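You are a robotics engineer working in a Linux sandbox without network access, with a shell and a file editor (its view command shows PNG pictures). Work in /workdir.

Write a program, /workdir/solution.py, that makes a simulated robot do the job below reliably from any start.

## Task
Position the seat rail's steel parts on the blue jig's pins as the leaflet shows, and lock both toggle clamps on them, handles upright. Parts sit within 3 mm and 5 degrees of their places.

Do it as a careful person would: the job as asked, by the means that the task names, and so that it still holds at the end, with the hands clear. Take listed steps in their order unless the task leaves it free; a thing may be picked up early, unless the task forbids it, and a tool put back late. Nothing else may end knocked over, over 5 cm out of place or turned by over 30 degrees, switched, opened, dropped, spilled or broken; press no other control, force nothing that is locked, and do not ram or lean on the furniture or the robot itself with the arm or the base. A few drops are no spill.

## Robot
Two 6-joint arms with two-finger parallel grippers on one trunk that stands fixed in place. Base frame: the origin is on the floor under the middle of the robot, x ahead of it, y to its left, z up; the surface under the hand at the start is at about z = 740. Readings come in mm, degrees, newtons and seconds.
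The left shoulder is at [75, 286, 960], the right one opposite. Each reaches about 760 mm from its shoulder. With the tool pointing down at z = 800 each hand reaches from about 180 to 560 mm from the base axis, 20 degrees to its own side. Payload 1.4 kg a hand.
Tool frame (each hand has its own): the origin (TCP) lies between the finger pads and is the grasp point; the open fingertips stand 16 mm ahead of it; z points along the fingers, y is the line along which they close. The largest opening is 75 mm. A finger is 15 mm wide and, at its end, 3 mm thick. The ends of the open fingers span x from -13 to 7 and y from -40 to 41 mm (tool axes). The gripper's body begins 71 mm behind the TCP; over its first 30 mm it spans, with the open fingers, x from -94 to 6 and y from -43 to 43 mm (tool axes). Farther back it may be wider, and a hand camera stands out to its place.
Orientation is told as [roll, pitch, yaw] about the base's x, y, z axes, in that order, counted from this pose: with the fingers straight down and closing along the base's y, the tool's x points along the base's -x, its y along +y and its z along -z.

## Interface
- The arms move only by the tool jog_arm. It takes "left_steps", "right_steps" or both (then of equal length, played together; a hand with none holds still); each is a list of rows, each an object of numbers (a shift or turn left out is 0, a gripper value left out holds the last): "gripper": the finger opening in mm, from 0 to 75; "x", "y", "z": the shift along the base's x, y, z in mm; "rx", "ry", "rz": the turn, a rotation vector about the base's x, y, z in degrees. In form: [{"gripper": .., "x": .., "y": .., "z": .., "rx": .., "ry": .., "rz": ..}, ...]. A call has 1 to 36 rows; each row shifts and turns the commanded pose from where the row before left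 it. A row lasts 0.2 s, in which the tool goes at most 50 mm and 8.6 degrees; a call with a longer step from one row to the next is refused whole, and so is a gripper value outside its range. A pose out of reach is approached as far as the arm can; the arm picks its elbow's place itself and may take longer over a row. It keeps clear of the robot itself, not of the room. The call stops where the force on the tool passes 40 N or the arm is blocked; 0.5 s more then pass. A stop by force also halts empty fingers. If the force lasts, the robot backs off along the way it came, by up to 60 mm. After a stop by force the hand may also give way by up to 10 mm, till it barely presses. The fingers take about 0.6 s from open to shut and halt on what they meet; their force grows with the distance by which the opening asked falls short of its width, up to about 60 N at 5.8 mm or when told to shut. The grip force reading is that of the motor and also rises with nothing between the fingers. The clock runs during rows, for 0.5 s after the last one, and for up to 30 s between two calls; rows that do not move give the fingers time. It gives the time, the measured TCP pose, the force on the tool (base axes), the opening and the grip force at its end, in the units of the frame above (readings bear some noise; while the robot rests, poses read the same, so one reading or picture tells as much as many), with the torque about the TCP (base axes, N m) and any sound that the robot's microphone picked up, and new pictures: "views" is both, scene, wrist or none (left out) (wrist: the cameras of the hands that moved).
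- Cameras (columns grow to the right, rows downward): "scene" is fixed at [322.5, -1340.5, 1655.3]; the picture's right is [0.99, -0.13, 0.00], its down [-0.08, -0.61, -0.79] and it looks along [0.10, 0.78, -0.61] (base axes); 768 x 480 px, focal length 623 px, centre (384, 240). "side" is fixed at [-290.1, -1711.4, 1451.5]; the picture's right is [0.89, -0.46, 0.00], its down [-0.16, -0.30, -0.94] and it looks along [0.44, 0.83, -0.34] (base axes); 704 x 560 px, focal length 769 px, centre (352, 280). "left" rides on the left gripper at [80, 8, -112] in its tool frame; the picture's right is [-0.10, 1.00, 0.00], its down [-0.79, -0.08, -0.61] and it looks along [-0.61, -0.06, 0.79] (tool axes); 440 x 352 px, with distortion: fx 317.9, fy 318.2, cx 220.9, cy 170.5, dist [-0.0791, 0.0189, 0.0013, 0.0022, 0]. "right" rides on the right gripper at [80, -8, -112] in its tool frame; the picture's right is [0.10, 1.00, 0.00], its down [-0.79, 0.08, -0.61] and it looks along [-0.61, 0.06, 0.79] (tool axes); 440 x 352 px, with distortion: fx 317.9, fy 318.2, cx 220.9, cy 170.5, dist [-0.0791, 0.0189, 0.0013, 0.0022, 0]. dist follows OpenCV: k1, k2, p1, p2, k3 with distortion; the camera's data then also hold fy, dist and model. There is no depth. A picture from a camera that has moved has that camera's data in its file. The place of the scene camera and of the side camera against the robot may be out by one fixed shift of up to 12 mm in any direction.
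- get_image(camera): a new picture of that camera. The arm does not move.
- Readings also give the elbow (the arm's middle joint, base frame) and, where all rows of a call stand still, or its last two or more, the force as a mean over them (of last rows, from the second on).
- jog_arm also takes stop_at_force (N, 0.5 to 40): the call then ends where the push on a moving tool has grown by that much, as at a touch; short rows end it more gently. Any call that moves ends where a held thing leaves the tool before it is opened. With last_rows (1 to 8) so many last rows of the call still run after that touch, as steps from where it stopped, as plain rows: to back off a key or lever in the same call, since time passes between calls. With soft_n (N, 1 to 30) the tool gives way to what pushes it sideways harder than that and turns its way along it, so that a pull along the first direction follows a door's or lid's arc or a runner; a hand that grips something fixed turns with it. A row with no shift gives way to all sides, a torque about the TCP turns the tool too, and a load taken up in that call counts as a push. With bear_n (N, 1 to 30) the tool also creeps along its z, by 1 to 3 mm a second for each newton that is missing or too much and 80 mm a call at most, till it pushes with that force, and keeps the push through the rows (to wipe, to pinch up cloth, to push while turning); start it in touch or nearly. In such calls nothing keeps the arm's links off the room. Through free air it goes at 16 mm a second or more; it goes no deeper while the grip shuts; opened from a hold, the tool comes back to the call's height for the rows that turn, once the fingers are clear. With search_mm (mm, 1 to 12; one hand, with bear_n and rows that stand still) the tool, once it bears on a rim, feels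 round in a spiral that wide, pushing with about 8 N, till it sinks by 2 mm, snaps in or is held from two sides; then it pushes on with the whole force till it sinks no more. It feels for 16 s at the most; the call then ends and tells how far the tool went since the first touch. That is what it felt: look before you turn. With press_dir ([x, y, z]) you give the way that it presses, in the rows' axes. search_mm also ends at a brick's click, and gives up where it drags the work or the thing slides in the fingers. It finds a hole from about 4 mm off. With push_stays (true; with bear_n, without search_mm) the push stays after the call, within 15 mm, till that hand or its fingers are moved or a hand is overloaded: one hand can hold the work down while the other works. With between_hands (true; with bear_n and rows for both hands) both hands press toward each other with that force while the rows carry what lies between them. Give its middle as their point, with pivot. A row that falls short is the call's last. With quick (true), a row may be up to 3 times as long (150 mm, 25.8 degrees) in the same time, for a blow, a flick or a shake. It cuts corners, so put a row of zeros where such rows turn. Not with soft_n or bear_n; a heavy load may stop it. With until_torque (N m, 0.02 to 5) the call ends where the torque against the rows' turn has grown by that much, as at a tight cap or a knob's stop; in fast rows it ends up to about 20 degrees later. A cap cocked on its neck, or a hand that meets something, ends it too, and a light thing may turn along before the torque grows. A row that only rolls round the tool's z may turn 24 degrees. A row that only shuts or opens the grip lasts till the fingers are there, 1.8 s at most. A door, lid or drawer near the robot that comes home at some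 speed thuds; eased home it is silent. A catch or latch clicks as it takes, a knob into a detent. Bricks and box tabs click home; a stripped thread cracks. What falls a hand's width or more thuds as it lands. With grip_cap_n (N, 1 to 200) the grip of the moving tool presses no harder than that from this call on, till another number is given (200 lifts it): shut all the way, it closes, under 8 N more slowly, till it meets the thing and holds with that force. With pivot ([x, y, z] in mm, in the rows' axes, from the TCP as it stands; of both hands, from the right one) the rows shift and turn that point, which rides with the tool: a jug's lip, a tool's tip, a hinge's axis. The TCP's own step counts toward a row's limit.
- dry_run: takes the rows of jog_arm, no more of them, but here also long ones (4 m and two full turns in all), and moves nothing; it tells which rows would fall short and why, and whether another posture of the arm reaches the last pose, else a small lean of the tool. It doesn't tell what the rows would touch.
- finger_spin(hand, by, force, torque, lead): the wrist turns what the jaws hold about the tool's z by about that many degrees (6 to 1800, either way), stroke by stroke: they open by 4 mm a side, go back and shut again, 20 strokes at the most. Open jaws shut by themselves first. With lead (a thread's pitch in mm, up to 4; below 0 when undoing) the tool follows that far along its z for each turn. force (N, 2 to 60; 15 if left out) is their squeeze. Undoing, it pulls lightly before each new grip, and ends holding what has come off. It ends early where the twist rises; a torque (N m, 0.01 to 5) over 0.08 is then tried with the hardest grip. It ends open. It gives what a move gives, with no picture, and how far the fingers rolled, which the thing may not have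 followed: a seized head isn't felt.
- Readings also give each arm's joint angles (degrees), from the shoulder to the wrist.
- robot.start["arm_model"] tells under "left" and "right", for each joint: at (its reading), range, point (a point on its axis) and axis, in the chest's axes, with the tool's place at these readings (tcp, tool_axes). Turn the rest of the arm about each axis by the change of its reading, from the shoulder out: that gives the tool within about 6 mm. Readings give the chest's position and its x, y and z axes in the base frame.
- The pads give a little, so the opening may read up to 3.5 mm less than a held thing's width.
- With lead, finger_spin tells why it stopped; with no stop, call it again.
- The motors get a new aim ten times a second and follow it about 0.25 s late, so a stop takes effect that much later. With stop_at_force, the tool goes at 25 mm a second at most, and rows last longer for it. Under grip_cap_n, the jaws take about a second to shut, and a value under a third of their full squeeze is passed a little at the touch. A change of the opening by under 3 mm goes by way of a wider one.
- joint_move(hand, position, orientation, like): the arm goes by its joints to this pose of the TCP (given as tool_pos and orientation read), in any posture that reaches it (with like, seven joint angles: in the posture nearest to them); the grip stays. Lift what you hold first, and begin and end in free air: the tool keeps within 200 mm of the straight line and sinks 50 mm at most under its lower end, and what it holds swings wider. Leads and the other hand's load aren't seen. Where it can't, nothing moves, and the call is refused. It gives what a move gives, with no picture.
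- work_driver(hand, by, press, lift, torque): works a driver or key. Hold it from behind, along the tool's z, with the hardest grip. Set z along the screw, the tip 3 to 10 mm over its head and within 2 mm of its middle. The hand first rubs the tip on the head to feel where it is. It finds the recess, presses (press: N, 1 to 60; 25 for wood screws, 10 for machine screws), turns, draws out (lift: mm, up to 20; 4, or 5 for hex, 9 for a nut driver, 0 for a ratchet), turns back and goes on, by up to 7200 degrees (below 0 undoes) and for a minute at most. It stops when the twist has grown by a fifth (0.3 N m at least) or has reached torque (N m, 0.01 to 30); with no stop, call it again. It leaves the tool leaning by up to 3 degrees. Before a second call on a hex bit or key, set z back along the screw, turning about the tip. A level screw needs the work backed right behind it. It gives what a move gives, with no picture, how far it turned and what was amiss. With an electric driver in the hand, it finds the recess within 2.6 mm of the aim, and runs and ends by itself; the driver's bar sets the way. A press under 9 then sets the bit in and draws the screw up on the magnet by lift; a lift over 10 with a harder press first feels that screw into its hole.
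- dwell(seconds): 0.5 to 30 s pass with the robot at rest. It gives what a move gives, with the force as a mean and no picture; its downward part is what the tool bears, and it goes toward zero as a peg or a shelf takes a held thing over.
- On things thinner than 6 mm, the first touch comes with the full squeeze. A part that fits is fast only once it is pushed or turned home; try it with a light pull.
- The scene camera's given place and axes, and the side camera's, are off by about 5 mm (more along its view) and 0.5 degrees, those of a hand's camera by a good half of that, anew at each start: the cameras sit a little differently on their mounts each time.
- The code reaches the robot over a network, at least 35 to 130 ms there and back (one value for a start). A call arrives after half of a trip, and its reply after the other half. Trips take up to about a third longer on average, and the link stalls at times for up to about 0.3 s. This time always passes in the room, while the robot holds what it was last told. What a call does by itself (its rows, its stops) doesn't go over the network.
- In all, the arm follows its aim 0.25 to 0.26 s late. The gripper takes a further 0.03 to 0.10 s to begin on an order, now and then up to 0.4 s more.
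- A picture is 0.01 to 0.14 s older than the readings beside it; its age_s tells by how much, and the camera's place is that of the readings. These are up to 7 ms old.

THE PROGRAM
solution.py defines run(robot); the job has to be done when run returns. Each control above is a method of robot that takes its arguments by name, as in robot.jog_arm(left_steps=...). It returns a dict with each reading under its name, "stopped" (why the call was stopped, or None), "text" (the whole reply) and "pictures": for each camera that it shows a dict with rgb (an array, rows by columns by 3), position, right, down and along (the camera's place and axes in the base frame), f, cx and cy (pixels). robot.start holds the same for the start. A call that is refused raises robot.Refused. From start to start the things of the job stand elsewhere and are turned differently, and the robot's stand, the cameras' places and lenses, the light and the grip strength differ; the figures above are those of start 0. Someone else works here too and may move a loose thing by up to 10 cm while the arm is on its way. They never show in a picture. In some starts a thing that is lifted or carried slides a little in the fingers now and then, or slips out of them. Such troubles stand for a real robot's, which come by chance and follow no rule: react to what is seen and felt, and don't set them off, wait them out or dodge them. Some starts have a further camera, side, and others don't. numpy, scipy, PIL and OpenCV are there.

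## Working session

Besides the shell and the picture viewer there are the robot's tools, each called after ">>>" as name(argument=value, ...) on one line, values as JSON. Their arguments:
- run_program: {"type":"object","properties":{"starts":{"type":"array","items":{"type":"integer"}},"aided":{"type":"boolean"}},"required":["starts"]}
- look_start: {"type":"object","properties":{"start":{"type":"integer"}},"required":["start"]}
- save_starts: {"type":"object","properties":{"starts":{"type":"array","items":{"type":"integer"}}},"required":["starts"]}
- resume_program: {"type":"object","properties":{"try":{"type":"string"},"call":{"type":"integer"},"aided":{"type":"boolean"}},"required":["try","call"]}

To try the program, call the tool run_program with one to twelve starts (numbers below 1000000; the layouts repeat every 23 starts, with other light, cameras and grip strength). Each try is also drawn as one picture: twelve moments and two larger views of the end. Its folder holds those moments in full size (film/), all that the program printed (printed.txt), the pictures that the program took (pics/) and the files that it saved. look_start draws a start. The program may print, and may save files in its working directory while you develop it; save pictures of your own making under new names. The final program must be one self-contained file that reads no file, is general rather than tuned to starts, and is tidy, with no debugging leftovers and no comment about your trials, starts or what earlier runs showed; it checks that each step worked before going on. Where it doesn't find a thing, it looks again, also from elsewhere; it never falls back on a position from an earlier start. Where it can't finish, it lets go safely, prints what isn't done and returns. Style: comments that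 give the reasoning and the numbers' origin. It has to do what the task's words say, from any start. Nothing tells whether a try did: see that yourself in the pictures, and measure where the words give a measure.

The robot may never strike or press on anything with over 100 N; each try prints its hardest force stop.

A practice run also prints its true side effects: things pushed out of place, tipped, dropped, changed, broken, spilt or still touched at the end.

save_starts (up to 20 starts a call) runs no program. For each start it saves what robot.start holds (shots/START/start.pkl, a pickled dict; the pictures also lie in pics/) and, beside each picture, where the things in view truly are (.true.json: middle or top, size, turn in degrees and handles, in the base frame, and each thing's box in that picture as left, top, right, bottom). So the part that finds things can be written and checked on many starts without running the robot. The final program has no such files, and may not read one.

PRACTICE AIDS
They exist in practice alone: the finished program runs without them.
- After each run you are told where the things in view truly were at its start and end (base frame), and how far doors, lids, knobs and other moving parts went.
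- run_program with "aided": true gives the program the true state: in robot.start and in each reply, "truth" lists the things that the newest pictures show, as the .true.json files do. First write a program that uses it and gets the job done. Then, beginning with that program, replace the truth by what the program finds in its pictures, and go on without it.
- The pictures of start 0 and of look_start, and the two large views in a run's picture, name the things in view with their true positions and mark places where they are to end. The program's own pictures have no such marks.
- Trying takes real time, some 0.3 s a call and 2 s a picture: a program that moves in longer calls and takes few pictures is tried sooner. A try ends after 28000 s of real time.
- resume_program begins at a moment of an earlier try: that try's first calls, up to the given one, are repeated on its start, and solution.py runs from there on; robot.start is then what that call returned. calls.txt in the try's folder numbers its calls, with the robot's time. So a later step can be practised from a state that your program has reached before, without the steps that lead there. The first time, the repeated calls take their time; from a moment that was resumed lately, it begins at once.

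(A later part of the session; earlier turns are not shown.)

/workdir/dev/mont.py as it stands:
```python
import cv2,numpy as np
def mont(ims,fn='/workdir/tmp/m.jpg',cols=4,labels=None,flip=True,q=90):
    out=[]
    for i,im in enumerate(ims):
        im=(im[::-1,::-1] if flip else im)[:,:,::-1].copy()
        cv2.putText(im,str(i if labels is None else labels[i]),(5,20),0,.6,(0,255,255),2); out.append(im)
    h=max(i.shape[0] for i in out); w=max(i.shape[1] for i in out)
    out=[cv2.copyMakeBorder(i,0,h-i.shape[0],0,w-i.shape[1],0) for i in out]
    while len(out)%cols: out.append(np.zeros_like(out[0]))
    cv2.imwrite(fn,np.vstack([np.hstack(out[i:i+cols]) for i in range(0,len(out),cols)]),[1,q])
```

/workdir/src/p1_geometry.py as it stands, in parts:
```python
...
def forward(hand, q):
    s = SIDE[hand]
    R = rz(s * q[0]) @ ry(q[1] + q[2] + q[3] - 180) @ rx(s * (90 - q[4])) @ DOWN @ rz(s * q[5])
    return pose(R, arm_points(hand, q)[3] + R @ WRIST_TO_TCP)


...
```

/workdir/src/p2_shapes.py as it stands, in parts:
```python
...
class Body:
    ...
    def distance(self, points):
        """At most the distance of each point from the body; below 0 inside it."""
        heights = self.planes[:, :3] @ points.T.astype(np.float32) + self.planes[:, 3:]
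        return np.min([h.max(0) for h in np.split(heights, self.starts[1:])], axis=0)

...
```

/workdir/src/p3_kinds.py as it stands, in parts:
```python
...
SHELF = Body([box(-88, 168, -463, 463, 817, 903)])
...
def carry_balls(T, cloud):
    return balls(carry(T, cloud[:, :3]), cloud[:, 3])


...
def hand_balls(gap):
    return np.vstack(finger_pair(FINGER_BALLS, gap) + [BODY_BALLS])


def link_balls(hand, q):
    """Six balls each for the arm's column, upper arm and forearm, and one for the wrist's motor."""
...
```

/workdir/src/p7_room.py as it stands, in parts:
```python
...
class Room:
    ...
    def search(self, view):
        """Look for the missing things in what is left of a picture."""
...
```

>>> run_program(starts=[10,26,42,19,31,40,45,44], aided=true)

```text
start 10: the program ran to its end; ended at 1297 s after 420 calls; force stops 0; side effects: none; picture: runs/035_start10/film.png
truly, at the start (base frame, mm): deep rail channel middle [358.0, 92.0, 753.0], turned 75.0 degrees; shallow closing panel middle [286.0, -630.0, 748.0], turned 85.0 degrees; dark bulkhead middle [274.0, -382.0, 751.0], turned -86.0 degrees; weld nut middle [203.0, -7.0, 745.0], turned -28.0 degrees; seat bracket middle [617.0, -13.0, 759.0], turned 42.0 degrees; dark bulkhead middle [284.0, -241.0, 751.0], turned 48.0 degrees; weld nut middle [201.0, -197.0, 745.0], turned -141.0 degrees; seat bracket middle [392.0, -548.0, 759.0], turned 116.0 degrees; belt bracket middle [268.0, -165.0, 757.0], turned -166.0 degrees; yellow toggle clamp arm middle [432.0, -409.0, 891.0], turned to 88.0 degrees (shut -3.0, open 91.0); yellow toggle clamp middle [432.0, -473.0, 851.0], turned to 88.0 degrees (shut 0.0, open 88.0); red toggle clamp arm middle [432.0, -90.0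, 891.0], turned to 88.0 degrees (shut -3.0, open 91.0); red toggle clamp middle [432.0, -27.0, 851.0], turned to 88.0 degrees (shut 0.0, open 88.0)
truly, at the end (base frame, mm): deep rail channel middle [432.0, -250.0, 787.0], turned 90.0 degrees; shallow closing panel middle [432.0, -250.0, 808.0], turned 90.0 degrees; dark bulkhead middle [432.0, -297.0, 787.0], turned -91.0 degrees; seat bracket middle [432.0, -156.0, 824.0], turned 89.0 degrees; dark bulkhead middle [432.0, -203.0, 787.0], turned 90.0 degrees; seat bracket middle [432.0, -344.0, 824.0], turned -90.0 degrees; belt bracket middle [432.0, -250.0, 822.0], turned 90.0 degrees; yellow toggle clamp middle [432.0, -414.0, 906.0], turned to -0.0 degrees (shut 0.0, open 88.0); yellow toggle clamp arm middle [432.0, -372.0, 843.0], turned to -0.6 degrees (shut -3.0, open 91.0); red toggle clamp arm middle [432.0, -128.0, 843.0], turned to -0.6 degrees (shut -3.0, open 91.0); red toggle clamp middle [432.0, -86.0, 906.0], turned to -0.0 degrees (shut 0.0, open 88.0)
truly, parts that move: yellow toggle clamp arm turns from -3 (shut) to 91 (open) degrees: 88 at the start, -0.6 to 88 on the way, -0.6 at the end; yellow toggle clamp turns from 0 (shut) to 88 (open) degrees: 88 at the start, -0 to 88 on the way, -0 at the end; red toggle clamp arm turns from -3 (shut) to 91 (open) degrees: 88 at the start, -0.6 to 88 on the way, -0.6 at the end; red toggle clamp turns from 0 (shut) to 88 (open) degrees: 88 at the start, -0 to 88 on the way, -0 at the end
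Trying again: stopped in row 12 (left hand): the held thing left the tool; the commanded pose is now the measured one
All parts are on their pins and both clamps are locked.
END calls 420 clock 1297 cpu 218 real 1715

start 26: the program ran to its end; ended at 1155 s after 378 calls; force stops 0; side effects: none; picture: runs/035_start26/film.png
truly, at the start (base frame, mm): deep rail channel middle [313.0, 16.0, 753.0], turned -91.0 degrees; shallow closing panel middle [319.0, -491.0, 748.0], turned -91.0 degrees; dark bulkhead middle [376.0, -215.0, 751.0], turned -139.0 degrees; weld nut middle [285.0, -310.0, 745.0], turned -166.0 degrees; seat bracket middle [596.0, 82.0, 759.0], turned 61.0 degrees; dark bulkhead middle [266.0, -196.0, 751.0], turned 35.0 degrees; weld nut middle [400.0, 31.0, 745.0], turned -17.0 degrees; seat bracket middle [460.0, -486.0, 759.0], turned -63.0 degrees; belt bracket middle [355.0, -324.0, 757.0], turned -69.0 degrees; yellow toggle clamp arm middle [482.0, -359.0, 891.0], turned to 88.0 degrees (shut -3.0, open 91.0); red toggle clamp arm middle [482.0, -40.0, 891.0], turned to 88.0 degrees (shut -3.0, open 91.0); red toggle clamp middle [482.0, 23.0, 851.0], turned to 88.0 degrees (shut 0.0, open 88.0); yellow toggle clamp middle [482.0, -423.0, 851.0], turned to 88.0 degrees (shut 0.0, open 88.0); leaflet middle [717.0, -317.0, 873.0], turned -93.0 degrees
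truly, at the end (base frame, mm): deep rail channel middle [482.0, -200.0, 787.0], turned -90.0 degrees; shallow closing panel middle [482.0, -200.0, 808.0], turned -90.0 degrees; dark bulkhead middle [482.0, -247.0, 787.0], turned -90.0 degrees; weld nut middle [482.0, -245.0, 782.0], turned -31.0 degrees; seat bracket middle [482.0, -106.0, 824.0], turned 90.0 degrees; dark bulkhead middle [482.0, -152.0, 787.0], turned 91.0 degrees; weld nut middle [482.0, -155.0, 782.0], turned -150.0 degrees; seat bracket middle [482.0, -294.0, 824.0], turned -90.0 degrees; belt bracket middle [482.0, -200.0, 822.0], turned -90.0 degrees; yellow toggle clamp middle [482.0, -364.0, 906.0], turned to -0.0 degrees (shut 0.0, open 88.0); yellow toggle clamp arm middle [482.0, -322.0, 843.0], turned to -0.6 degrees (shut -3.0, open 91.0); red toggle clamp arm middle [482.0, -78.0, 843.0], turned to -0.6 degrees (shut -3.0, open 91.0); red toggle clamp middle [482.0, -36.0, 906.0], turned to -0.0 degrees (shut 0.0, open 88.0)
truly, parts that move: yellow toggle clamp arm turns from -3 (shut) to 91 (open) degrees: 88 at the start, -0.6 to 88 on the way, -0.6 at the end; red toggle clamp arm turns from -3 (shut) to 91 (open) degrees: 88 at the start, -0.6 to 88 on the way, -0.6 at the end; red toggle clamp turns from 0 (shut) to 88 (open) degrees: 88 at the start, -0 to 88 on the way, -0 at the end; yellow toggle clamp turns from 0 (shut) to 88 (open) degrees: 88 at the start, -0 to 88 on the way, -0 at the end
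All parts are on their pins and both clamps are locked.
END calls 378 clock 1155 cpu 194 real 1580

start 42: the program ran to its end; ended at 1354 s after 449 calls; force stops 0; side effects: none; picture: runs/035_start42/film.png
truly, at the start (base frame, mm): deep rail channel middle [351.0, 122.0, 753.0], turned -3.0 degrees; shallow closing panel middle [395.0, -522.0, 748.0], turned 68.0 degrees; dark bulkhead middle [602.0, 111.0, 751.0], turned 71.0 degrees; weld nut middle [376.0, -71.0, 745.0], turned 105.0 degrees; seat bracket middle [464.0, 240.0, 759.0], turned -133.0 degrees; dark bulkhead middle [279.0, -179.0, 751.0], turned 112.0 degrees; weld nut middle [268.0, -3.0, 745.0], turned -24.0 degrees; seat bracket middle [572.0, -514.0, 759.0], turned 161.0 degrees; belt bracket middle [315.0, -345.0, 757.0], turned 157.0 degrees; red toggle clamp middle [482.0, 73.0, 851.0], turned to 88.0 degrees (shut 0.0, open 88.0); red toggle clamp arm middle [482.0, 10.0, 891.0], turned to 88.0 degrees (shut -3.0, open 91.0); yellow toggle clamp arm middle [482.0, -309.0, 891.0], turned to 88.0 degrees (shut -3.0, open 91.0); yellow toggle clamp middle [482.0, -373.0, 851.0], turned to 88.0 degrees (shut 0.0, open 88.0)
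truly, at the end (base frame, mm): deep rail channel middle [482.0, -150.0, 787.0], turned 90.0 degrees; shallow closing panel middle [482.0, -150.0, 808.0], turned 90.0 degrees; dark bulkhead middle [482.0, -102.0, 787.0], turned 90.0 degrees; weld nut middle [482.0, -105.0, 782.0], turned -31.0 degrees; seat bracket middle [482.0, -244.0, 824.0], turned -90.0 degrees; dark bulkhead middle [482.0, -197.0, 787.0], turned -90.0 degrees; weld nut middle [482.0, -195.0, 782.0], turned -30.0 degrees; seat bracket middle [482.0, -56.0, 824.0], turned 90.0 degrees; belt bracket middle [482.0, -150.0, 822.0], turned 90.0 degrees; yellow toggle clamp middle [482.0, -314.0, 906.0], turned to -0.0 degrees (shut 0.0, open 88.0); yellow toggle clamp arm middle [482.0, -272.0, 843.0], turned to -0.6 degrees (shut -3.0, open 91.0)
truly, parts that move: red toggle clamp turns from 0 (shut) to 88 (open) degrees: 88 at the start, -0 to 88 on the way, -0 at the end; red toggle clamp arm turns from -3 (shut) to 91 (open) degrees: 88 at the start, -0.6 to 88 on the way, -0.6 at the end; yellow toggle clamp arm turns from -3 (shut) to 91 (open) degrees: 88 at the start, -0.6 to 88 on the way, -0.6 at the end; yellow toggle clamp turns from 0 (shut) to 88 (open) degrees: 88 at the start, -0 to 88 on the way, -0 at the end
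Trying again: stopped in row 3 (right hand): the held thing left the tool; the commanded pose is now the measured one
All parts are on their pins and both clamps are locked.
END calls 449 clock 1354 cpu 197 real 1711

start 19: the program ran to its end; ended at 1422 s after 464 calls; force stops 0; side effects: none; picture: runs/035_start19/film.png
truly, at the start (base frame, mm): deep rail channel middle [351.0, 122.0, 753.0], turned -3.0 degrees; shallow closing panel middle [395.0, -522.0, 748.0], turned 68.0 degrees; dark bulkhead middle [602.0, 111.0, 751.0], turned 71.0 degrees; weld nut middle [376.0, -71.0, 745.0], turned 105.0 degrees; seat bracket middle [464.0, 240.0, 759.0], turned -133.0 degrees; dark bulkhead middle [279.0, -179.0, 751.0], turned 112.0 degrees; weld nut middle [268.0, -3.0, 745.0], turned -24.0 degrees; seat bracket middle [572.0, -515.0, 759.0], turned 161.0 degrees; belt bracket middle [315.0, -345.0, 757.0], turned 157.0 degrees; red toggle clamp middle [482.0, 73.0, 851.0], turned to 88.0 degrees (shut 0.0, open 88.0); red toggle clamp arm middle [482.0, 9.0, 891.0], turned to 88.0 degrees (shut -3.0, open 91.0); yellow toggle clamp arm middle [482.0, -309.0, 891.0], turned to 88.0 degrees (shut -3.0, open 91.0); yellow toggle clamp middle [482.0, -373.0, 851.0], turned to 88.0 degrees (shut 0.0, open 88.0)
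truly, at the end (base frame, mm): deep rail channel middle [482.0, -150.0, 787.0], turned -90.0 degrees; shallow closing panel middle [482.0, -150.0, 808.0], turned 90.0 degrees; dark bulkhead middle [482.0, -102.0, 787.0], turned 90.0 degrees; weld nut middle [482.0, -105.0, 782.0], turned -30.0 degrees; seat bracket middle [482.0, -244.0, 824.0], turned -90.0 degrees; dark bulkhead middle [482.0, -197.0, 787.0], turned -90.0 degrees; weld nut middle [482.0, -195.0, 782.0], turned -28.0 degrees; seat bracket middle [482.0, -56.0, 824.0], turned 90.0 degrees; belt bracket middle [482.0, -150.0, 822.0], turned 90.0 degrees; yellow toggle clamp middle [482.0, -314.0, 906.0], turned to -0.0 degrees (shut 0.0, open 88.0); yellow toggle clamp arm middle [482.0, -272.0, 843.0], turned to -0.6 degrees (shut -3.0, open 91.0)
truly, parts that move: red toggle clamp turns from 0 (shut) to 88 (open) degrees: 88 at the start, -0 to 88 on the way, -0 at the end; red toggle clamp arm turns from -3 (shut) to 91 (open) degrees: 88 at the start, -0.6 to 88 on the way, -0.6 at the end; yellow toggle clamp arm turns from -3 (shut) to 91 (open) degrees: 88 at the start, -0.6 to 88 on the way, -0.6 at the end; yellow toggle clamp turns from 0 (shut) to 88 (open) degrees: 88 at the start, -0 to 88 on the way, -0 at the end
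Trying again: the right arm won't come to rest at its aim
Trying again: the right arm won't come to rest at its aim
All parts are on their pins and both clamps are locked.
END calls 464 clock 1422 cpu 213 real 1741

start 31: the program ran to its end; ended at 1419 s after 453 calls; force stops 0; side effects: none; picture: runs/035_start31/film.png
truly, at the start (base frame, mm): deep rail channel middle [405.0, 454.0, 753.0], turned -137.0 degrees; shallow closing panel middle [318.0, -213.0, 748.0], turned -66.0 degrees; dark bulkhead middle [320.0, 155.0, 751.0], turned -176.0 degrees; weld nut middle [379.0, 202.0, 745.0], turned -57.0 degrees; seat bracket middle [547.0, 293.0, 759.0], turned -83.0 degrees; dark bulkhead middle [604.0, -94.0, 751.0], turned -98.0 degrees; weld nut middle [328.0, 84.0, 745.0], turned 109.0 degrees; seat bracket middle [556.0, -381.0, 759.0], turned -53.0 degrees; belt bracket middle [566.0, -218.0, 757.0], turned -159.0 degrees; red toggle clamp arm middle [482.0, 209.0, 891.0], turned to 88.0 degrees (shut -3.0, open 91.0); red toggle clamp middle [482.0, 273.0, 851.0], turned to 88.0 degrees (shut 0.0, open 88.0); yellow toggle clamp middle [482.0, -173.0, 851.0], turned to 88.0 degrees (shut 0.0, open 88.0); yellow toggle clamp arm middle [482.0, -109.0, 891.0], turned to 88.0 degrees (shut -3.0, open 91.0); leaflet middle [725.0, 164.0, 873.0], turned -97.0 degrees
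truly, at the end (base frame, mm): deep rail channel middle [482.0, 50.0, 787.0], turned 90.0 degrees; shallow closing panel middle [482.0, 50.0, 808.0], turned 90.0 degrees; dark bulkhead middle [482.0, 2.0, 787.0], turned -88.0 degrees; weld nut middle [482.0, 5.0, 782.0], turned -89.0 degrees; seat bracket middle [482.0, 144.0, 824.0], turned 90.0 degrees; dark bulkhead middle [482.0, 97.0, 787.0], turned 88.0 degrees; weld nut middle [482.0, 95.0, 782.0], turned 148.0 degrees; seat bracket middle [482.0, -44.0, 824.0], turned -90.0 degrees; belt bracket middle [482.0, 50.0, 822.0], turned 90.0 degrees; red toggle clamp middle [482.0, 214.0, 906.0], turned to -0.0 degrees (shut 0.0, open 88.0); red toggle clamp arm middle [482.0, 172.0, 843.0], turned to -0.6 degrees (shut -3.0, open 91.0); yellow toggle clamp middle [482.0, -114.0, 906.0], turned to -0.0 degrees (shut 0.0, open 88.0); yellow toggle clamp arm middle [482.0, -72.0, 843.0], turned to -0.6 degrees (shut -3.0, open 91.0)
truly, parts that move: red toggle clamp arm turns from -3 (shut) to 91 (open) degrees: 88 at the start, -0.6 to 88 on the way, -0.6 at the end; red toggle clamp turns from 0 (shut) to 88 (open) degrees: 88 at the start, -0 to 88 on the way, -0 at the end; yellow toggle clamp turns from 0 (shut) to 88 (open) degrees: 88 at the start, -0 to 88 on the way, -0 at the end; yellow toggle clamp arm turns from -3 (shut) to 91 (open) degrees: 88 at the start, -0.6 to 88 on the way, -0.6 at the end
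Trying again: the nut isn't where it was
All parts are on their pins and both clamps are locked.
END calls 453 clock 1419 cpu 218 real 1753

start 40: the program ran to its end; ended at 1338 s after 430 calls; force stops 0; side effects: none; picture: runs/035_start40/film.png
truly, at the start (base frame, mm): deep rail channel middle [350.0, 172.0, 753.0], turned -79.0 degrees; shallow closing panel middle [282.0, -442.0, 748.0], turned -103.0 degrees; dark bulkhead middle [362.0, -7.0, 751.0], turned 18.0 degrees; weld nut middle [254.0, -275.0, 745.0], turned 107.0 degrees; seat bracket middle [541.0, 155.0, 759.0], turned -105.0 degrees; dark bulkhead middle [249.0, -198.0, 751.0], turned -19.0 degrees; weld nut middle [354.0, -163.0, 745.0], turned 125.0 degrees; seat bracket middle [401.0, -438.0, 759.0], turned 2.0 degrees; belt bracket middle [370.0, -87.0, 757.0], turned -96.0 degrees; red toggle clamp arm middle [482.0, 10.0, 891.0], turned to 88.0 degrees (shut -3.0, open 91.0); yellow toggle clamp arm middle [482.0, -309.0, 891.0], turned to 88.0 degrees (shut -3.0, open 91.0); red toggle clamp middle [482.0, 73.0, 851.0], turned to 88.0 degrees (shut 0.0, open 88.0); yellow toggle clamp middle [482.0, -373.0, 851.0], turned to 88.0 degrees (shut 0.0, open 88.0)
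truly, at the end (base frame, mm): deep rail channel middle [482.0, -150.0, 787.0], turned -90.0 degrees; shallow closing panel middle [482.0, -150.0, 808.0], turned -90.0 degrees; dark bulkhead middle [482.0, -102.0, 787.0], turned 91.0 degrees; weld nut middle [482.0, -105.0, 782.0], turned -30.0 degrees; seat bracket middle [482.0, -244.0, 824.0], turned -90.0 degrees; dark bulkhead middle [482.0, -197.0, 787.0], turned -90.0 degrees; weld nut middle [482.0, -195.0, 782.0], turned 90.0 degrees; seat bracket middle [482.0, -56.0, 824.0], turned 90.0 degrees; belt bracket middle [482.0, -150.0, 822.0], turned -90.0 degrees; yellow toggle clamp middle [482.0, -314.0, 906.0], turned to -0.0 degrees (shut 0.0, open 88.0); yellow toggle clamp arm middle [482.0, -272.0, 843.0], turned to -0.6 degrees (shut -3.0, open 91.0)
truly, parts that move: red toggle clamp arm turns from -3 (shut) to 91 (open) degrees: 88 at the start, -0.6 to 88 on the way, -0.6 at the end; yellow toggle clamp arm turns from -3 (shut) to 91 (open) degrees: 88 at the start, -0.6 to 88 on the way, -0.6 at the end; red toggle clamp turns from 0 (shut) to 88 (open) degrees: 88 at the start, -0 to 88 on the way, -0 at the end; yellow toggle clamp turns from 0 (shut) to 88 (open) degrees: 88 at the start, -0 to 88 on the way, -0 at the end
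Trying again: the left arm won't come to rest at its aim
All parts are on their pins and both clamps are locked.
END calls 430 clock 1338 cpu 213 real 1725

start 45: the program ran to its end; ended at 1197 s after 294 calls; force stops 0; side effects: none; picture: runs/035_start45/film.png
truly, at the start (base frame, mm): deep rail channel middle [362.0, 249.0, 753.0], turned 6.0 degrees; shallow closing panel middle [250.0, -347.0, 748.0], turned 119.0 degrees; dark bulkhead middle [240.0, -142.0, 751.0], turned 132.0 degrees; weld nut middle [179.0, 205.0, 745.0], turned -148.0 degrees; seat bracket middle [412.0, 383.0, 759.0], turned -26.0 degrees; dark bulkhead middle [188.0, -26.0, 751.0], turned -155.0 degrees; weld nut middle [423.0, -317.0, 745.0], turned 156.0 degrees; seat bracket middle [462.0, -405.0, 759.0], turned 65.0 degrees; belt bracket middle [258.0, 9.0, 757.0], turned 5.0 degrees; red toggle clamp arm middle [382.0, 109.0, 891.0], turned to 88.0 degrees (shut -3.0, open 91.0); red toggle clamp middle [382.0, 173.0, 851.0], turned to 88.0 degrees (shut 0.0, open 88.0); yellow toggle clamp arm middle [382.0, -209.0, 891.0], turned to 88.0 degrees (shut -3.0, open 91.0); yellow toggle clamp middle [382.0, -273.0, 851.0], turned to 88.0 degrees (shut 0.0, open 88.0); leaflet middle [664.0, -121.0, 873.0], turned -78.0 degrees
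truly, at the end (base frame, mm): deep rail channel middle [382.0, -50.0, 787.0], turned -90.0 degrees; shallow closing panel middle [250.0, -347.0, 748.0], turned 119.0 degrees; dark bulkhead middle [382.0, -98.0, 787.0], turned -89.0 degrees; weld nut middle [179.0, 205.0, 745.0], turned -148.0 degrees; seat bracket middle [412.0, 383.0, 759.0], turned -26.0 degrees; dark bulkhead middle [188.0, -26.0, 751.0], turned -155.0 degrees; weld nut middle [423.0, -317.0, 745.0], turned 156.0 degrees; seat bracket middle [462.0, -405.0, 759.0], turned 65.0 degrees; belt bracket middle [258.0, 9.0, 757.0], turned 5.0 degrees; yellow toggle clamp middle [382.0, -273.0, 851.0], turned to 88.0 degrees (shut 0.0, open 88.0); yellow toggle clamp arm middle [382.0, -209.0, 891.0], turned to 88.0 degrees (shut -3.0, open 91.0); red toggle clamp middle [382.0, 173.0, 851.0], turned to 88.0 degrees (shut 0.0, open 88.0); red toggle clamp arm middle [382.0, 109.0, 891.0], turned to 88.0 degrees (shut -3.0, open 91.0)
truly, parts that move: red toggle clamp arm turns from -3 (shut) to 91 (open) degrees: 88 at the start, 88 to 88 on the way, 88 at the end; red toggle clamp turns from 0 (shut) to 88 (open) degrees: 88 at the start, 88 to 88 on the way, 88 at the end; yellow toggle clamp arm turns from -3 (shut) to 91 (open) degrees: 88 at the start, 88 to 88 on the way, 88 at the end; yellow toggle clamp turns from 0 (shut) to 88 (open) degrees: 88 at the start, 88 to 88 on the way, 88 at the end
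Trying again: the right arm won't come to rest at its aim
Trying again: the right arm didn't get where it was sent
Trying again: the right arm didn't get where it was sent
Trying again: the right arm didn't get where it was sent
Trying again: the right arm didn't get where it was sent
Trying again: the left arm won't come to rest at its aim
Trying again: the right arm didn't get where it was sent
Trying again: the right arm won't come to rest at its aim
Trying again: the right arm won't come to rest at its aim
Trying again: the right arm didn't get where it was sent
Trying again: the right arm didn't get where it was sent
Trying again: the right arm won't come to rest at its aim
Trying again: the left arm didn't get where it was sent
Trying again: the right arm didn't get where it was sent
Trying again: the left arm didn't get where it was sent
Traceback (most recent call last):
  File "solution.py", line 2097, in work2
    try: work()
         ~~~~^^
  File "solution.py", line 1970, in work
    self.insist(lambda: self.load(kind), lambda: not self.room.vacant(kind))
    ~~~~~~~~~~~^^^^^^^^^^^^^^^^^^^^^^^^^^^^^^^^^^^^^^^^^^^^^^^^^^^^^^^^^^^^^
  File "solution.py", line 1965, in insist
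    raise TimeoutError("too many setbacks")
TimeoutError: too many setbacks

Giving up: too many setbacks
Not done: bulkhead not in place, nut not in place, nut not in place, panel not in place, seat bracket not in place, seat bracket not in place, belt bracket not in place, clamp not locked, clamp not locked
END calls 265 clock 1197 cpu 568 real 1629

start 44: the program ran to its end; ended at 1439 s after 461 calls; force stops 0; side effects: none; picture: runs/035_start44/film.png
truly, at the start (base frame, mm): deep rail channel middle [364.0, 253.0, 753.0], turned -97.0 degrees; shallow closing panel middle [325.0, -370.0, 748.0], turned 93.0 degrees; dark bulkhead middle [355.0, -50.0, 751.0], turned 174.0 degrees; weld nut middle [395.0, -184.0, 745.0], turned -115.0 degrees; seat bracket middle [257.0, 175.0, 759.0], turned 7.0 degrees; dark bulkhead middle [294.0, -132.0, 751.0], turned -129.0 degrees; weld nut middle [551.0, 217.0, 745.0], turned -38.0 degrees; seat bracket middle [584.0, -366.0, 759.0], turned 89.0 degrees; belt bracket middle [584.0, -259.0, 757.0], turned 65.0 degrees; red toggle clamp arm middle [482.0, 110.0, 891.0], turned to 88.0 degrees (shut -3.0, open 91.0); red toggle clamp middle [482.0, 173.0, 851.0], turned to 88.0 degrees (shut 0.0, open 88.0); yellow toggle clamp middle [482.0, -273.0, 851.0], turned to 88.0 degrees (shut 0.0, open 88.0); yellow toggle clamp arm middle [482.0, -209.0, 891.0], turned to 88.0 degrees (shut -3.0, open 91.0)
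truly, at the end (base frame, mm): deep rail channel middle [482.0, -50.0, 787.0], turned 90.0 degrees; shallow closing panel middle [482.0, -50.0, 808.0], turned 90.0 degrees; dark bulkhead middle [482.0, -2.0, 787.0], turned 88.0 degrees; weld nut middle [482.0, -5.0, 782.0], turned -92.0 degrees; seat bracket middle [482.0, -144.0, 824.0], turned -90.0 degrees; dark bulkhead middle [482.0, -97.0, 787.0], turned -90.0 degrees; weld nut middle [482.0, -95.0, 782.0], turned -150.0 degrees; seat bracket middle [482.0, 44.0, 824.0], turned 90.0 degrees; belt bracket middle [482.0, -50.0, 822.0], turned 91.0 degrees; yellow toggle clamp middle [482.0, -214.0, 906.0], turned to -0.0 degrees (shut 0.0, open 88.0); yellow toggle clamp arm middle [482.0, -172.0, 843.0], turned to -0.6 degrees (shut -3.0, open 91.0); red toggle clamp middle [482.0, 114.0, 906.0], turned to -0.0 degrees (shut 0.0, open 88.0); red toggle clamp arm middle [482.0, 72.0, 843.0], turned to -0.6 degrees (shut -3.0, open 91.0)
truly, parts that move: red toggle clamp arm turns from -3 (shut) to 91 (open) degrees: 88 at the start, -0.6 to 88 on the way, -0.6 at the end; red toggle clamp turns from 0 (shut) to 88 (open) degrees: 88 at the start, -0 to 88 on the way, -0 at the end; yellow toggle clamp turns from 0 (shut) to 88 (open) degrees: 88 at the start, -0 to 88 on the way, -0 at the end; yellow toggle clamp arm turns from -3 (shut) to 91 (open) degrees: 88 at the start, -0.6 to 88 on the way, -0.6 at the end
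Trying again: the seat bracket doesn't sit right
All parts are on their pins and both clamps are locked.
END calls 461 clock 1439 cpu 223 real 1881
```

```bash
cd /workdir; for r in 10 42 19 40 44; do echo "== $r"; grep -n -E "SETBACK" runs/035_start$r/dev.txt | cut -c1-150; done; echo; W=200 dev/lg 035_start45 0 9999 'nudge|look_at|survey|slide| look |press' | cut -c1-220 | awk 'NR>12' | head -120
```

```text
== 10
382:[ 295    959s]   travel SETBACK stopped in row 12 (left hand): the held thing left the tool; the commanded pose is now the measured one
383:[ 295    959s] put SETBACK stopped in row 12 (left hand): the held thing left the tool; the commanded pose is now the measured one
== 42
400:[ 308    987s]   travel SETBACK stopped in row 3 (right hand): the held thing left the tool; the commanded pose is now the measured one
401:[ 308    987s] put SETBACK stopped in row 3 (right hand): the held thing left the tool; the commanded pose is now the measured one
== 19
46:[  41    162s]   settle SETBACK the right arm won't come to rest at its aim
47:[  41    162s] pick SETBACK the right arm won't come to rest at its aim
63:[  52    200s]   settle SETBACK the right arm won't come to rest at its aim
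64:[  52    200s] pick SETBACK the right arm won't come to rest at its aim
== 40
63:[  57    205s]   settle SETBACK the left arm won't come to rest at its aim
64:[  57    205s] put SETBACK the left arm won't come to rest at its aim
== 44

[20] travel right [244.5 -386.9 1043 ] q[-25 -9 98 86 90 0.] off[0.1 -0.2 0.4 -0.3 0.3 -0.1] legs[53]
[21] travel left [424.1 75 1001 ] q[32 30 60 76 77 -44.] off[0.1 0.8 -1.3 0.5 0 -0.1] legs[57]
[23] travel left [242.4 382.1 1042.7] q[-25 -9 98 86 90 0.] off[-0.1 0 0 -0 -0 -0.1] legs[58]
[24] travel right [461.5 -401.6 980.3] q[-2 32 69 82 106 -88.] off[-0.1 -0.5 0.9 -0.9 0 -0.1] legs[53]
[26] travel right [415.7 -290 925 ] q[-10 27 86 73 78 61.] off[0 0.4 -0.2 0.1 0.2 -0.1] legs[44]
[28] travel right [243.8 -385.5 1043.5] q[-25 -9 98 86 90 0.] off[0.1 -0.3 0.4 -0.2 0.1 -0.1] legs[48]
[29] travel left [251.3 407.3 987.7] q[-34 -14 114 77 71 -87.] off[0.3 -0.3 0.1 -0.1 0.2 0.1] legs[57]
[31] travel left [240.3 443.5 1005.6] q[-39 -12 108 75 78 -64.] off[0.1 -0.3 0 0 0.2 0.2] legs[60]
[32] next_move [366.1 251 739.5] -> 16.6 channel left grip(w-43 pitch-15 askew[-0 0 -0.] way[-0 -0.1 1 ]) table[374 262 740.]@107 (0 calls, cpu 14.2)
[32] pick channel left grip(w-43 pitch-15 askew[-0 0 -0.] way[-0 -0.1 1 ])
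[33] travel left [365.3 267.8 888.2] q[1 26 97 64 82 5.] off[0 -0 -0.4 0.3 0.2 0 ] legs[23]
[35] travel left [392.2 253.9 802.8] q[5 45 89 59 86 11.] off[0.1 -0.2 0.1 0.3 0.1 0 ] legs[20, 7]
[38] settle tol (2.0, 3.5) miss [0.1 -1 ] 
[40] settle tol (2.0, 2.3) miss [1.2 -1.1] 
[41] grip 75 cap 200 -> 39.6 0.0N
[43] put channel left table[374 262 740.]@107
[44] travel left [397.3 268.7 799.2] q[0 45 89 58 84 17.] off[0 0.1 0.1 -0.2 0 0.4] legs[8]
[47] settle tol (3.0, 4.5) miss [0.8 -0.2] 
[53] grip 36 cap 200 -> 35.8 0.1N
[55] travel left [390.9 273.5 871.6] q[-1 38 84 72 81 13.] off[0.1 0.1 -0.2 -0 0.1 -0 ] legs[16]
[56] next_move [371.1 261.1 740.2] -> 13.1 channel left grip(w-43 pitch-10) table[375.3 295.6 740 ]@56
[56] pick channel left grip(w-43 pitch-10)
[57] travel left [362.9 273.4 877.4] q[-1 23 103 58 82 12.] off[-0.1 -0.1 0.2 0 -0 -0.2] legs[18]
[59] travel left [394.6 269.6 801.3] q[1 40 96 52 86 18.] off[-0.2 0 0 -0.1 0.1 0.1] legs[14, 14]
[62] settle tol (2.0, 3.5) miss [0.5 0.5] 
[64] settle tol (2.0, 2.3) miss [0.4 -0.4] 
[65] grip 75 cap 200 -> 41.3 0.1N
[67] put channel left table[375.3 295.6 740 ]@56
[68] travel left [395.3 283.1 802.2] q[9 38 98 50 95 -24.] off[-0.1 -0.1 0.1 -0 0 -0.3] legs[15, 10]
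[71] settle tol (3.0, 4.5) miss [1.3 -0.6] 
[77] grip 36 cap 200 -> 36.2 0.2N
[79] travel left [381.1 289.4 873 ] q[8 30 96 63 95 -25.] off[-0.1 -0.2 -0.2 0.1 -0 0.1] legs[-1, 20]
[80] next_move [372.2 297.9 740.2] -> 3.6 channel left grip(w-43 pitch10) jig[0 0 34.]@0
[80] pick channel left grip(w-43 pitch10)
[81] travel left [342.7 316.2 863.5] q[-2 6 126 39 84 -36.] off[0.3 -0.2 -0.1 0.3 0.1 0.1] legs[25]
[83] travel left [386.7 289.3 801.8] q[3 22 121 27 84 -30.] off[-0.3 -0.2 0.2 0.2 -0.2 -0.3] legs[22, -1]
[86] settle tol (2.0, 3.5) miss [0.7 0.5] 
[88] settle tol (2.0, 2.3) miss [0.3 0.7] 
[89] grip 75 cap 200 -> 42.7 0.1N
[91] put channel left jig[0 0 34.]@0
[93] travel left [393.7 -71.7 877.4] q[51 54 47 68 83 -39.] off[-0 0.1 -0.7 -0.2 -0 -0.4] legs[13, 14, 60, 18, 17]
[96] settle tol (3.0, 4.5) miss [2.9 -3.4] 
[101] settle tol (1.1, 3.0) miss [1.3 -1.2] 
[110] grip 36 cap 200 -> 35.6 0.1N
[112] travel left [338.8 -48.6 883.4] q[54 34 81 51 105 53.] off[-0.1 -0.2 0.2 0.1 -0.2 -0.1] legs[36]
[113] seated True channel [0 0 0 0 0 0.]
[113] next_move [249.9 -142.7 740.3] -> 5.5 bulkhead left grip(w1.6 pitch30) jig[0 -45 35.6]@180
[113] pick bulkhead left grip(w1.6 pitch30)
[114] travel left [293.3 -87 834.7] q[55 41 82 50 59 -80.] off[0 -0.3 0.7 -0 0.2 -0.2] legs[13]
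[116] travel left [246.4 -118 803.6] q[63 43 87 38 60 -72.] off[-0.2 -0.6 0.3 0.2 0 -0.3] legs[21, -4]
[119] settle tol (2.0, 3.5) miss [0.6 0.7] 
[122] settle tol (2.0, 2.3) miss [0.8 1.3] 
[123] grip 0 cap 200 -> 0.8 57.0N
[125] put bulkhead left jig[0 -45 35.6]@180
[128] travel left [376.6 -114.8 877.4] q[58 47 62 51 114 55.] off[0 -0.1 -0.6 0.6 -0.1 0.2] legs[5, 21]
[131] settle tol (3.0, 4.5) miss [1.6 2.9] 
[135] settle tol (1.1, 3.0) miss [0.7 0.9] 
[140] grip 8.6 cap 200 -> 9.5 0.0N
[142] travel left [337.9 -102.6 877.8] q[58 45 63 59 106 57.] off[-0 0.1 0.2 0.1 -0.1 0.2] legs[11]
[144] travel left [316.2 -99.4 906.1] q[60 41 65 61 106 55.] off[0 0.1 -0.4 0.2 -0.2 -0.3] legs[24]
[145] seated True bulkhead [0 0 0 0 0 0.]
[145] next_move [197.3 -24.5 739.6] -> 18.2 bulkhead right grip(w1.6 pitch-36 askew[13 -1 -7.] way[0.1 -0.1 1 ]) table[258.4 -188.5 740 ]@-68 (0 calls, cpu 23.0)
[145] pick bulkhead right grip(w1.6 pitch-36 askew[13 -1 -7.] way[0.1 -0.1 1 ])
[146] travel left [249.1 379.4 1044.1] q[-25 -9 98 86 90 0.] off[0.3 -0.2 -0.1 -0 0.1 -0.1] legs[25]
[147] travel right [236 -61.4 848 ] q[30 28 117 52 56 69.] off[-0.3 0.5 -0.1 0.2 0.5 -0.5] legs[18, 18, 20]
[149] !! None | right hand out of reach, approached as far as the arm can: row 13 (row 13: the arm would meet the robot's body; short by 11.0 mm and 2.0 degrees) / right joints allow a turn about the 
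[150] travel right [226.4 -25.8 814.4] q[37 29 133 27 52 86.] off[-1.8 -3.2 -2.2 -2 1.7 4.3] legs[19, -12]
[153] !! None | right hand out of reach, approached as far as the arm can: row 2 (row 2: the arm would meet the robot's body; short by 16.0 mm and 3.0 degrees) / right joints allow a turn about the to
[155] !! None | right hand out of reach, approached as far as the arm can: row 1 (row 1: the arm would meet the robot's body; short by 11.0 mm and 2.0 degrees) / right joints allow a turn about the to
[157] !! None | right hand out of reach, approached as far as the arm can: row 1 (row 1: the arm would meet the robot's body; short by 16.0 mm and 3.0 degrees) / right joints allow a turn about the to
[159] !! None | right hand out of reach, approached as far as the arm can: row 1 (row 1: the arm would meet the robot's body; short by 20.0 mm and 4.0 degrees) / right joints allow a turn about the to
[159] anchor REFUSED
[160] !! None | right hand out of reach, approached as far as the arm can: row 1 (row 1: the arm would meet the robot's body; short by 17.0 mm and 3.0 degrees) / right joints allow a turn about the to
[160] anchor REFUSED
[160] settle SETBACK the right arm won't come to rest at its aim
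[160] pick SETBACK the right arm won't come to rest at its aim
[160] back_off
[161] !! None | right hand out of reach, approached as far as the arm can: row 1 (row 1: the arm would meet the robot's body; short by 11.0 mm and 2.0 degrees) / right joints allow a turn about the to
[161] anchor REFUSED
[162] !! None | right hand out of reach, approached as far as the arm can: row 1 (row 1: the arm would meet the robot's body; short by 14.0 mm and 3.0 degrees) / right joints allow a turn about the to
[162] anchor REFUSED
[162] next_move [197.3 -24.5 739.5] -> 21.2 bulkhead right grip(w1.6 pitch-36 askew[14 -1 -7.] way[0 -0.1 1 ]) table[258.4 -188.5 740 ]@-68 (0 calls, cpu 27.0)
[162] pick bulkhead right grip(w1.6 pitch-36 askew[14 -1 -7.] way[0 -0.1 1 ])
[163] travel right [240.4 -53.6 848.7] q[29 33 110 58 55 66.] off[0.4 0.6 -0 -0.1 -0.6 -0.1] legs[-5, 18]
[165] !! None | right hand out of reach, approached as far as the arm can: row 13 (row 13: the arm would meet the robot's body; short by 6.0 mm and 2.0 degrees) / right joints allow a turn about the t
[166] travel SETBACK the right arm didn't get where it was sent
[166] pick SETBACK the right arm didn't get where it was sent
[166] back_off
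[166] next_move [197.3 -24.5 739.5] -> 24.4 bulkhead right grip(w1.6 pitch-36 askew[13 -1 -4.] way[0 -0.1 1 ]) table[258.4 -188.5 740 ]@-68 (0 calls, cpu 28.4)
[166] pick bulkhead right grip(w1.6 pitch-36 askew[13 -1 -4.] way[0 -0.1 1 ])
[167] travel right [224.6 -50.9 845.7] q[32 27 117 51 58 76.] off[0.7 0.9 0.2 0.4 -1 -0.8] legs[7, 24]
[169] !! None | right hand out of reach, approached as far as the arm can: row 13 (row 13: the arm would meet the robot's body; short by 4.0 mm and 2.0 degrees) / right joints allow a turn about the t
[170] travel SETBACK the right arm didn't get where it was sent
[170] pick SETBACK the right arm didn't get where it was sent
[170] back_off
[170] next_move [197.3 -24.5 739.5] -> 27.3 bulkhead right grip(w1.6 pitch-36 askew[15 -1 -7.] way[0 -0.1 1 ]) table[258.4 -188.5 740 ]@-68 (0 calls, cpu 25.3)
[170] pick bulkhead right grip(w1.6 pitch-36 askew[15 -1 -7.] way[0 -0.1 1 ])
[171] travel right [229.5 -53.5 847 ] q[31 31 112 56 57 65.] off[0.7 0.9 0.3 0.5 -0.9 -1.1] legs[13, 24]
[173] !! None | right hand out of reach, approached as far as the arm can: row 15 (row 15: the arm would meet the robot's body; short by 7.0 mm and 1.0 degrees) / right joints allow a turn about the t
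[174] travel SETBACK the right arm didn't get where it was sent
[174] pick SETBACK the right arm didn't get where it was sent
[174] back_off
[174] next_move [197.3 -24.5 739.5] -> 30.1 bulkhead right grip(w1.6 pitch-36 askew[14 -1 -7.] way[0 -0.1 1 ]) table[258.4 -188.5 740 ]@-68 (0 calls, cpu 24.3)
[174] pick bulkhead right grip(w1.6 pitch-36 askew[14 -1 -7.] way[0 -0.1 1 ])
[175] travel right [233 -43.5 852.7] q[33 32 107 61 59 73.] off[0.9 0.9 0.4 0.3 -0.9 -0.9] legs[9]
[177] !! None | right hand out of reach, approached as far as the arm can: row 16 (row 16: the arm would meet the robot's body; short by 7.0 mm and 2.0 degrees) / right joints allow a turn about the t
[178] travel SETBACK the right arm didn't get where it was sent
[178] pick SETBACK the right arm didn't get where it was sent
[178] back_off
[178] next_move [197.3 -24.5 739.5] -> 23.1 bulkhead left grip(w1.6 pitch-25 askew[19 -1 -1.] way[0 -0.3 1 ]) table[287 105.2 740 ]@92 (0 calls, cpu 25.8)
[178] pick bulkhead left grip(w1.6 pitch-25 askew[19 -1 -1.] way[0 -0.3 1 ])
[179] travel right [245.1 -381.2 1040.6] q[-25 -9 98 86 90 0.] off[0.6 0.4 0.7 0.3 -0.8 -0.9] legs[8, 30, 19]
[180] travel left [251.9 -7.9 844.1] q[48 55 68 79 59 -4.] off[-0 0.2 -0.5 0.6 0.2 -0 ] legs[53, 16]
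[182] !! None | left hand out of reach, approached as far as the arm can: row 13 (row 13: the arm would meet the robot's body; short by 12.0 mm and 3.0 degrees) / left joints allow a turn about the to
[183] travel left [223.8 -62.3 808.7] q[62 61 65 76 71 -2.] off[-0.5 -2 -4.4 -4.3 3.2 2.3] legs[15, 13, -7]
[186] !! None | left hand out of reach, approached as far as the arm can: row 3 (row 3: the arm would meet the robot's body; short by 20.0 mm and 5.0 degrees) / left joints allow a turn about the tool
[188] !! None | left hand out of reach, approached as far as the arm can: row 1 (row 1: the arm would meet the robot's body; short by 15.0 mm and 3.0 degrees) / left joints allow a turn about the tool
[190] !! None | left hand out of reach, approached as far as the arm can: row 1 (row 1: the arm would meet the robot's body; short by 22.0 mm and 5.0 degrees) / left joints allow a turn about the tool
[190] anchor REFUSED
[191] !! None | left hand out of reach, approached as far as the arm can: row 1 (row 1: the arm would meet the robot's body; short by 25.0 mm and 5.0 degrees) / left joints allow a turn about the tool
```

```bash
cd /workdir; grep -h -B0 -A1 "meet the robot's body" runs/035_start45/dev.txt | grep -E "travel (left|right)" | cut -c1-160; grep -h "meet the" runs/0[23]*/dev.txt | sed -E 's/.*\(row [0-9]+: ([^;]*);.*/\1/' | sort | uniq -c; grep -l "meet the" runs/0[123]*/dev.txt; grep -h "meet the" runs/035_start45/dev.txt | head -2; python3 - <<'E'
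exec(open('/workdir/dev/env.py').read())
import re
for l in open('/workdir/runs/035_start45/dev.txt'):
    m=re.search(r'travel (left|right) .* q\[([^\]]*)\] off\[([^\]]*)\]',l)
    if m:
        h=m.group(1); q=np.array(m.group(2).split(),float); off=np.array(m.group(3).split(),float)
        if abs(off).max()>2:
            for qq in (q,q+off):
                T=forward(h,qq); c=carry_balls(T,hand_balls(15)); d=SHELF.distance(c[:,:3])-c[:,3]; k=d.argmin(); L=link_balls(h,qq)[6:]
                print(h,qq,round(d.min(),1),hand_balls(15)[k],c[k,:3],(SHELF.distance(L[:,:3])-L[:,3]).min().round())
E
```

```text
[ 150    551s]   travel right [226.4 -25.8 814.4] q[ 37.  29. 133.  27.  52.  86.] off[-1.8 -3.2 -2.2 -2.   1.7  4.3] legs[19, -12] (2 calls, cpu 1.7)
[ 183    764s]   travel left [223.8 -62.3 808.7] q[62. 61. 65. 76. 71. -2.] off[-0.5 -2.  -4.4 -4.3  3.2  2.3] legs[15, 13, -7] (2 calls, cpu 2.9)
[ 216    913s]   travel right [212.9 -19.3 814.4] q[ 36.  29. 132.  28.  52.  85.] off[ 1.3 -2.2 -2.8 -2.7  0.4 -1.8] legs[20, -10] (2 calls, cpu 2.4)
[ 238   1036s]   travel right [219.8 -35.6 803.6] q[ 38.  30. 131.  29.  52.  87.] off[-2.9 -0.7 -3.1  1.2  2.9 -2.6] legs[15, -11] (2 calls, cpu 1.9)
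     62 the arm would meet the robot's body
runs/023_start15/dev.txt
runs/027_start10/dev.txt
runs/027_start15/dev.txt
runs/035_start45/dev.txt
[   5     25s]     !! None | left hand out of reach, approached as far as the arm can: row 19 (row 19: the arm would meet the robot's body; short by 17.0 mm and 1.0 degrees) / left joints allow a turn about the tool's z of: [140.0, 0.0]
[ 149    550s]     !! None | right hand out of reach, approached as far as the arm can: row 13 (row 13: the arm would meet the robot's body; short by 11.0 mm and 2.0 degrees) / right joints allow a turn about the tool's z of: [20.0, -220.0]
right [ 37.  29. 133.  27.  52.  86.] -3.1 [  6. -43. -60.   5.] [169.92 -88.97 856.37] 17.0
right [ 35.2  25.8 130.8  25.   53.7  90.3] 24.3 [  6. -43. -60.   5.] [197.26 -76.63 867.97] 17.0
left [62. 61. 65. 76. 71. -2.] -1.3 [  6. -43. -60.   5.] [171.69 -66.81 862.45] 17.0
left [61.5 59.  60.6 71.7 74.2  0.3] 14.7 [  87.   -8. -122.   23.] [203.4   -6.91 940.73] 17.0
left [-25.  -9.  98.  86.  90.   0.] 122.1 [ 6.7  7.5 16.2  0. ] [ 233.08  388.98 1025.07] 17.0
left [-22.7  -8.6  98.1  87.   89.8   1.7] 121.0 [ 6.7  7.5 16.2  0. ] [ 233.07  378.2  1024.02] 17.0
right [ 36.  29. 133.  26.  52.  88.] 3.0 [  6. -43. -60.   5.] [175.99 -87.62 855.97] 17.0
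right [ 35.1  30.4 132.7  25.5  49.9  91.3] 7.3 [  6. -43. -60.   5.] [180.27 -84.14 855.88] 17.0
right [ 36.  29. 132.  28.  52.  85.] 3.3 [  6. -43. -60.   5.] [176.26 -89.77 858.35] 17.0
right [ 37.3  26.8 129.2  25.3  52.4  83.2] 18.7 [  6. -43. -60.   5.] [191.74 -73.73 866.33] 17.0
right [ 38.  30. 131.  29.  52.  87.] -2.0 [  6. -43. -60.   5.] [170.99 -82.56 857.96] 17.0
right [ 35.1  29.3 127.9  30.2  54.9  84.4] 21.5 [  6.64 -10.36  13.82   0.  ] [189.5  -33.02 798.22] 17.0
```

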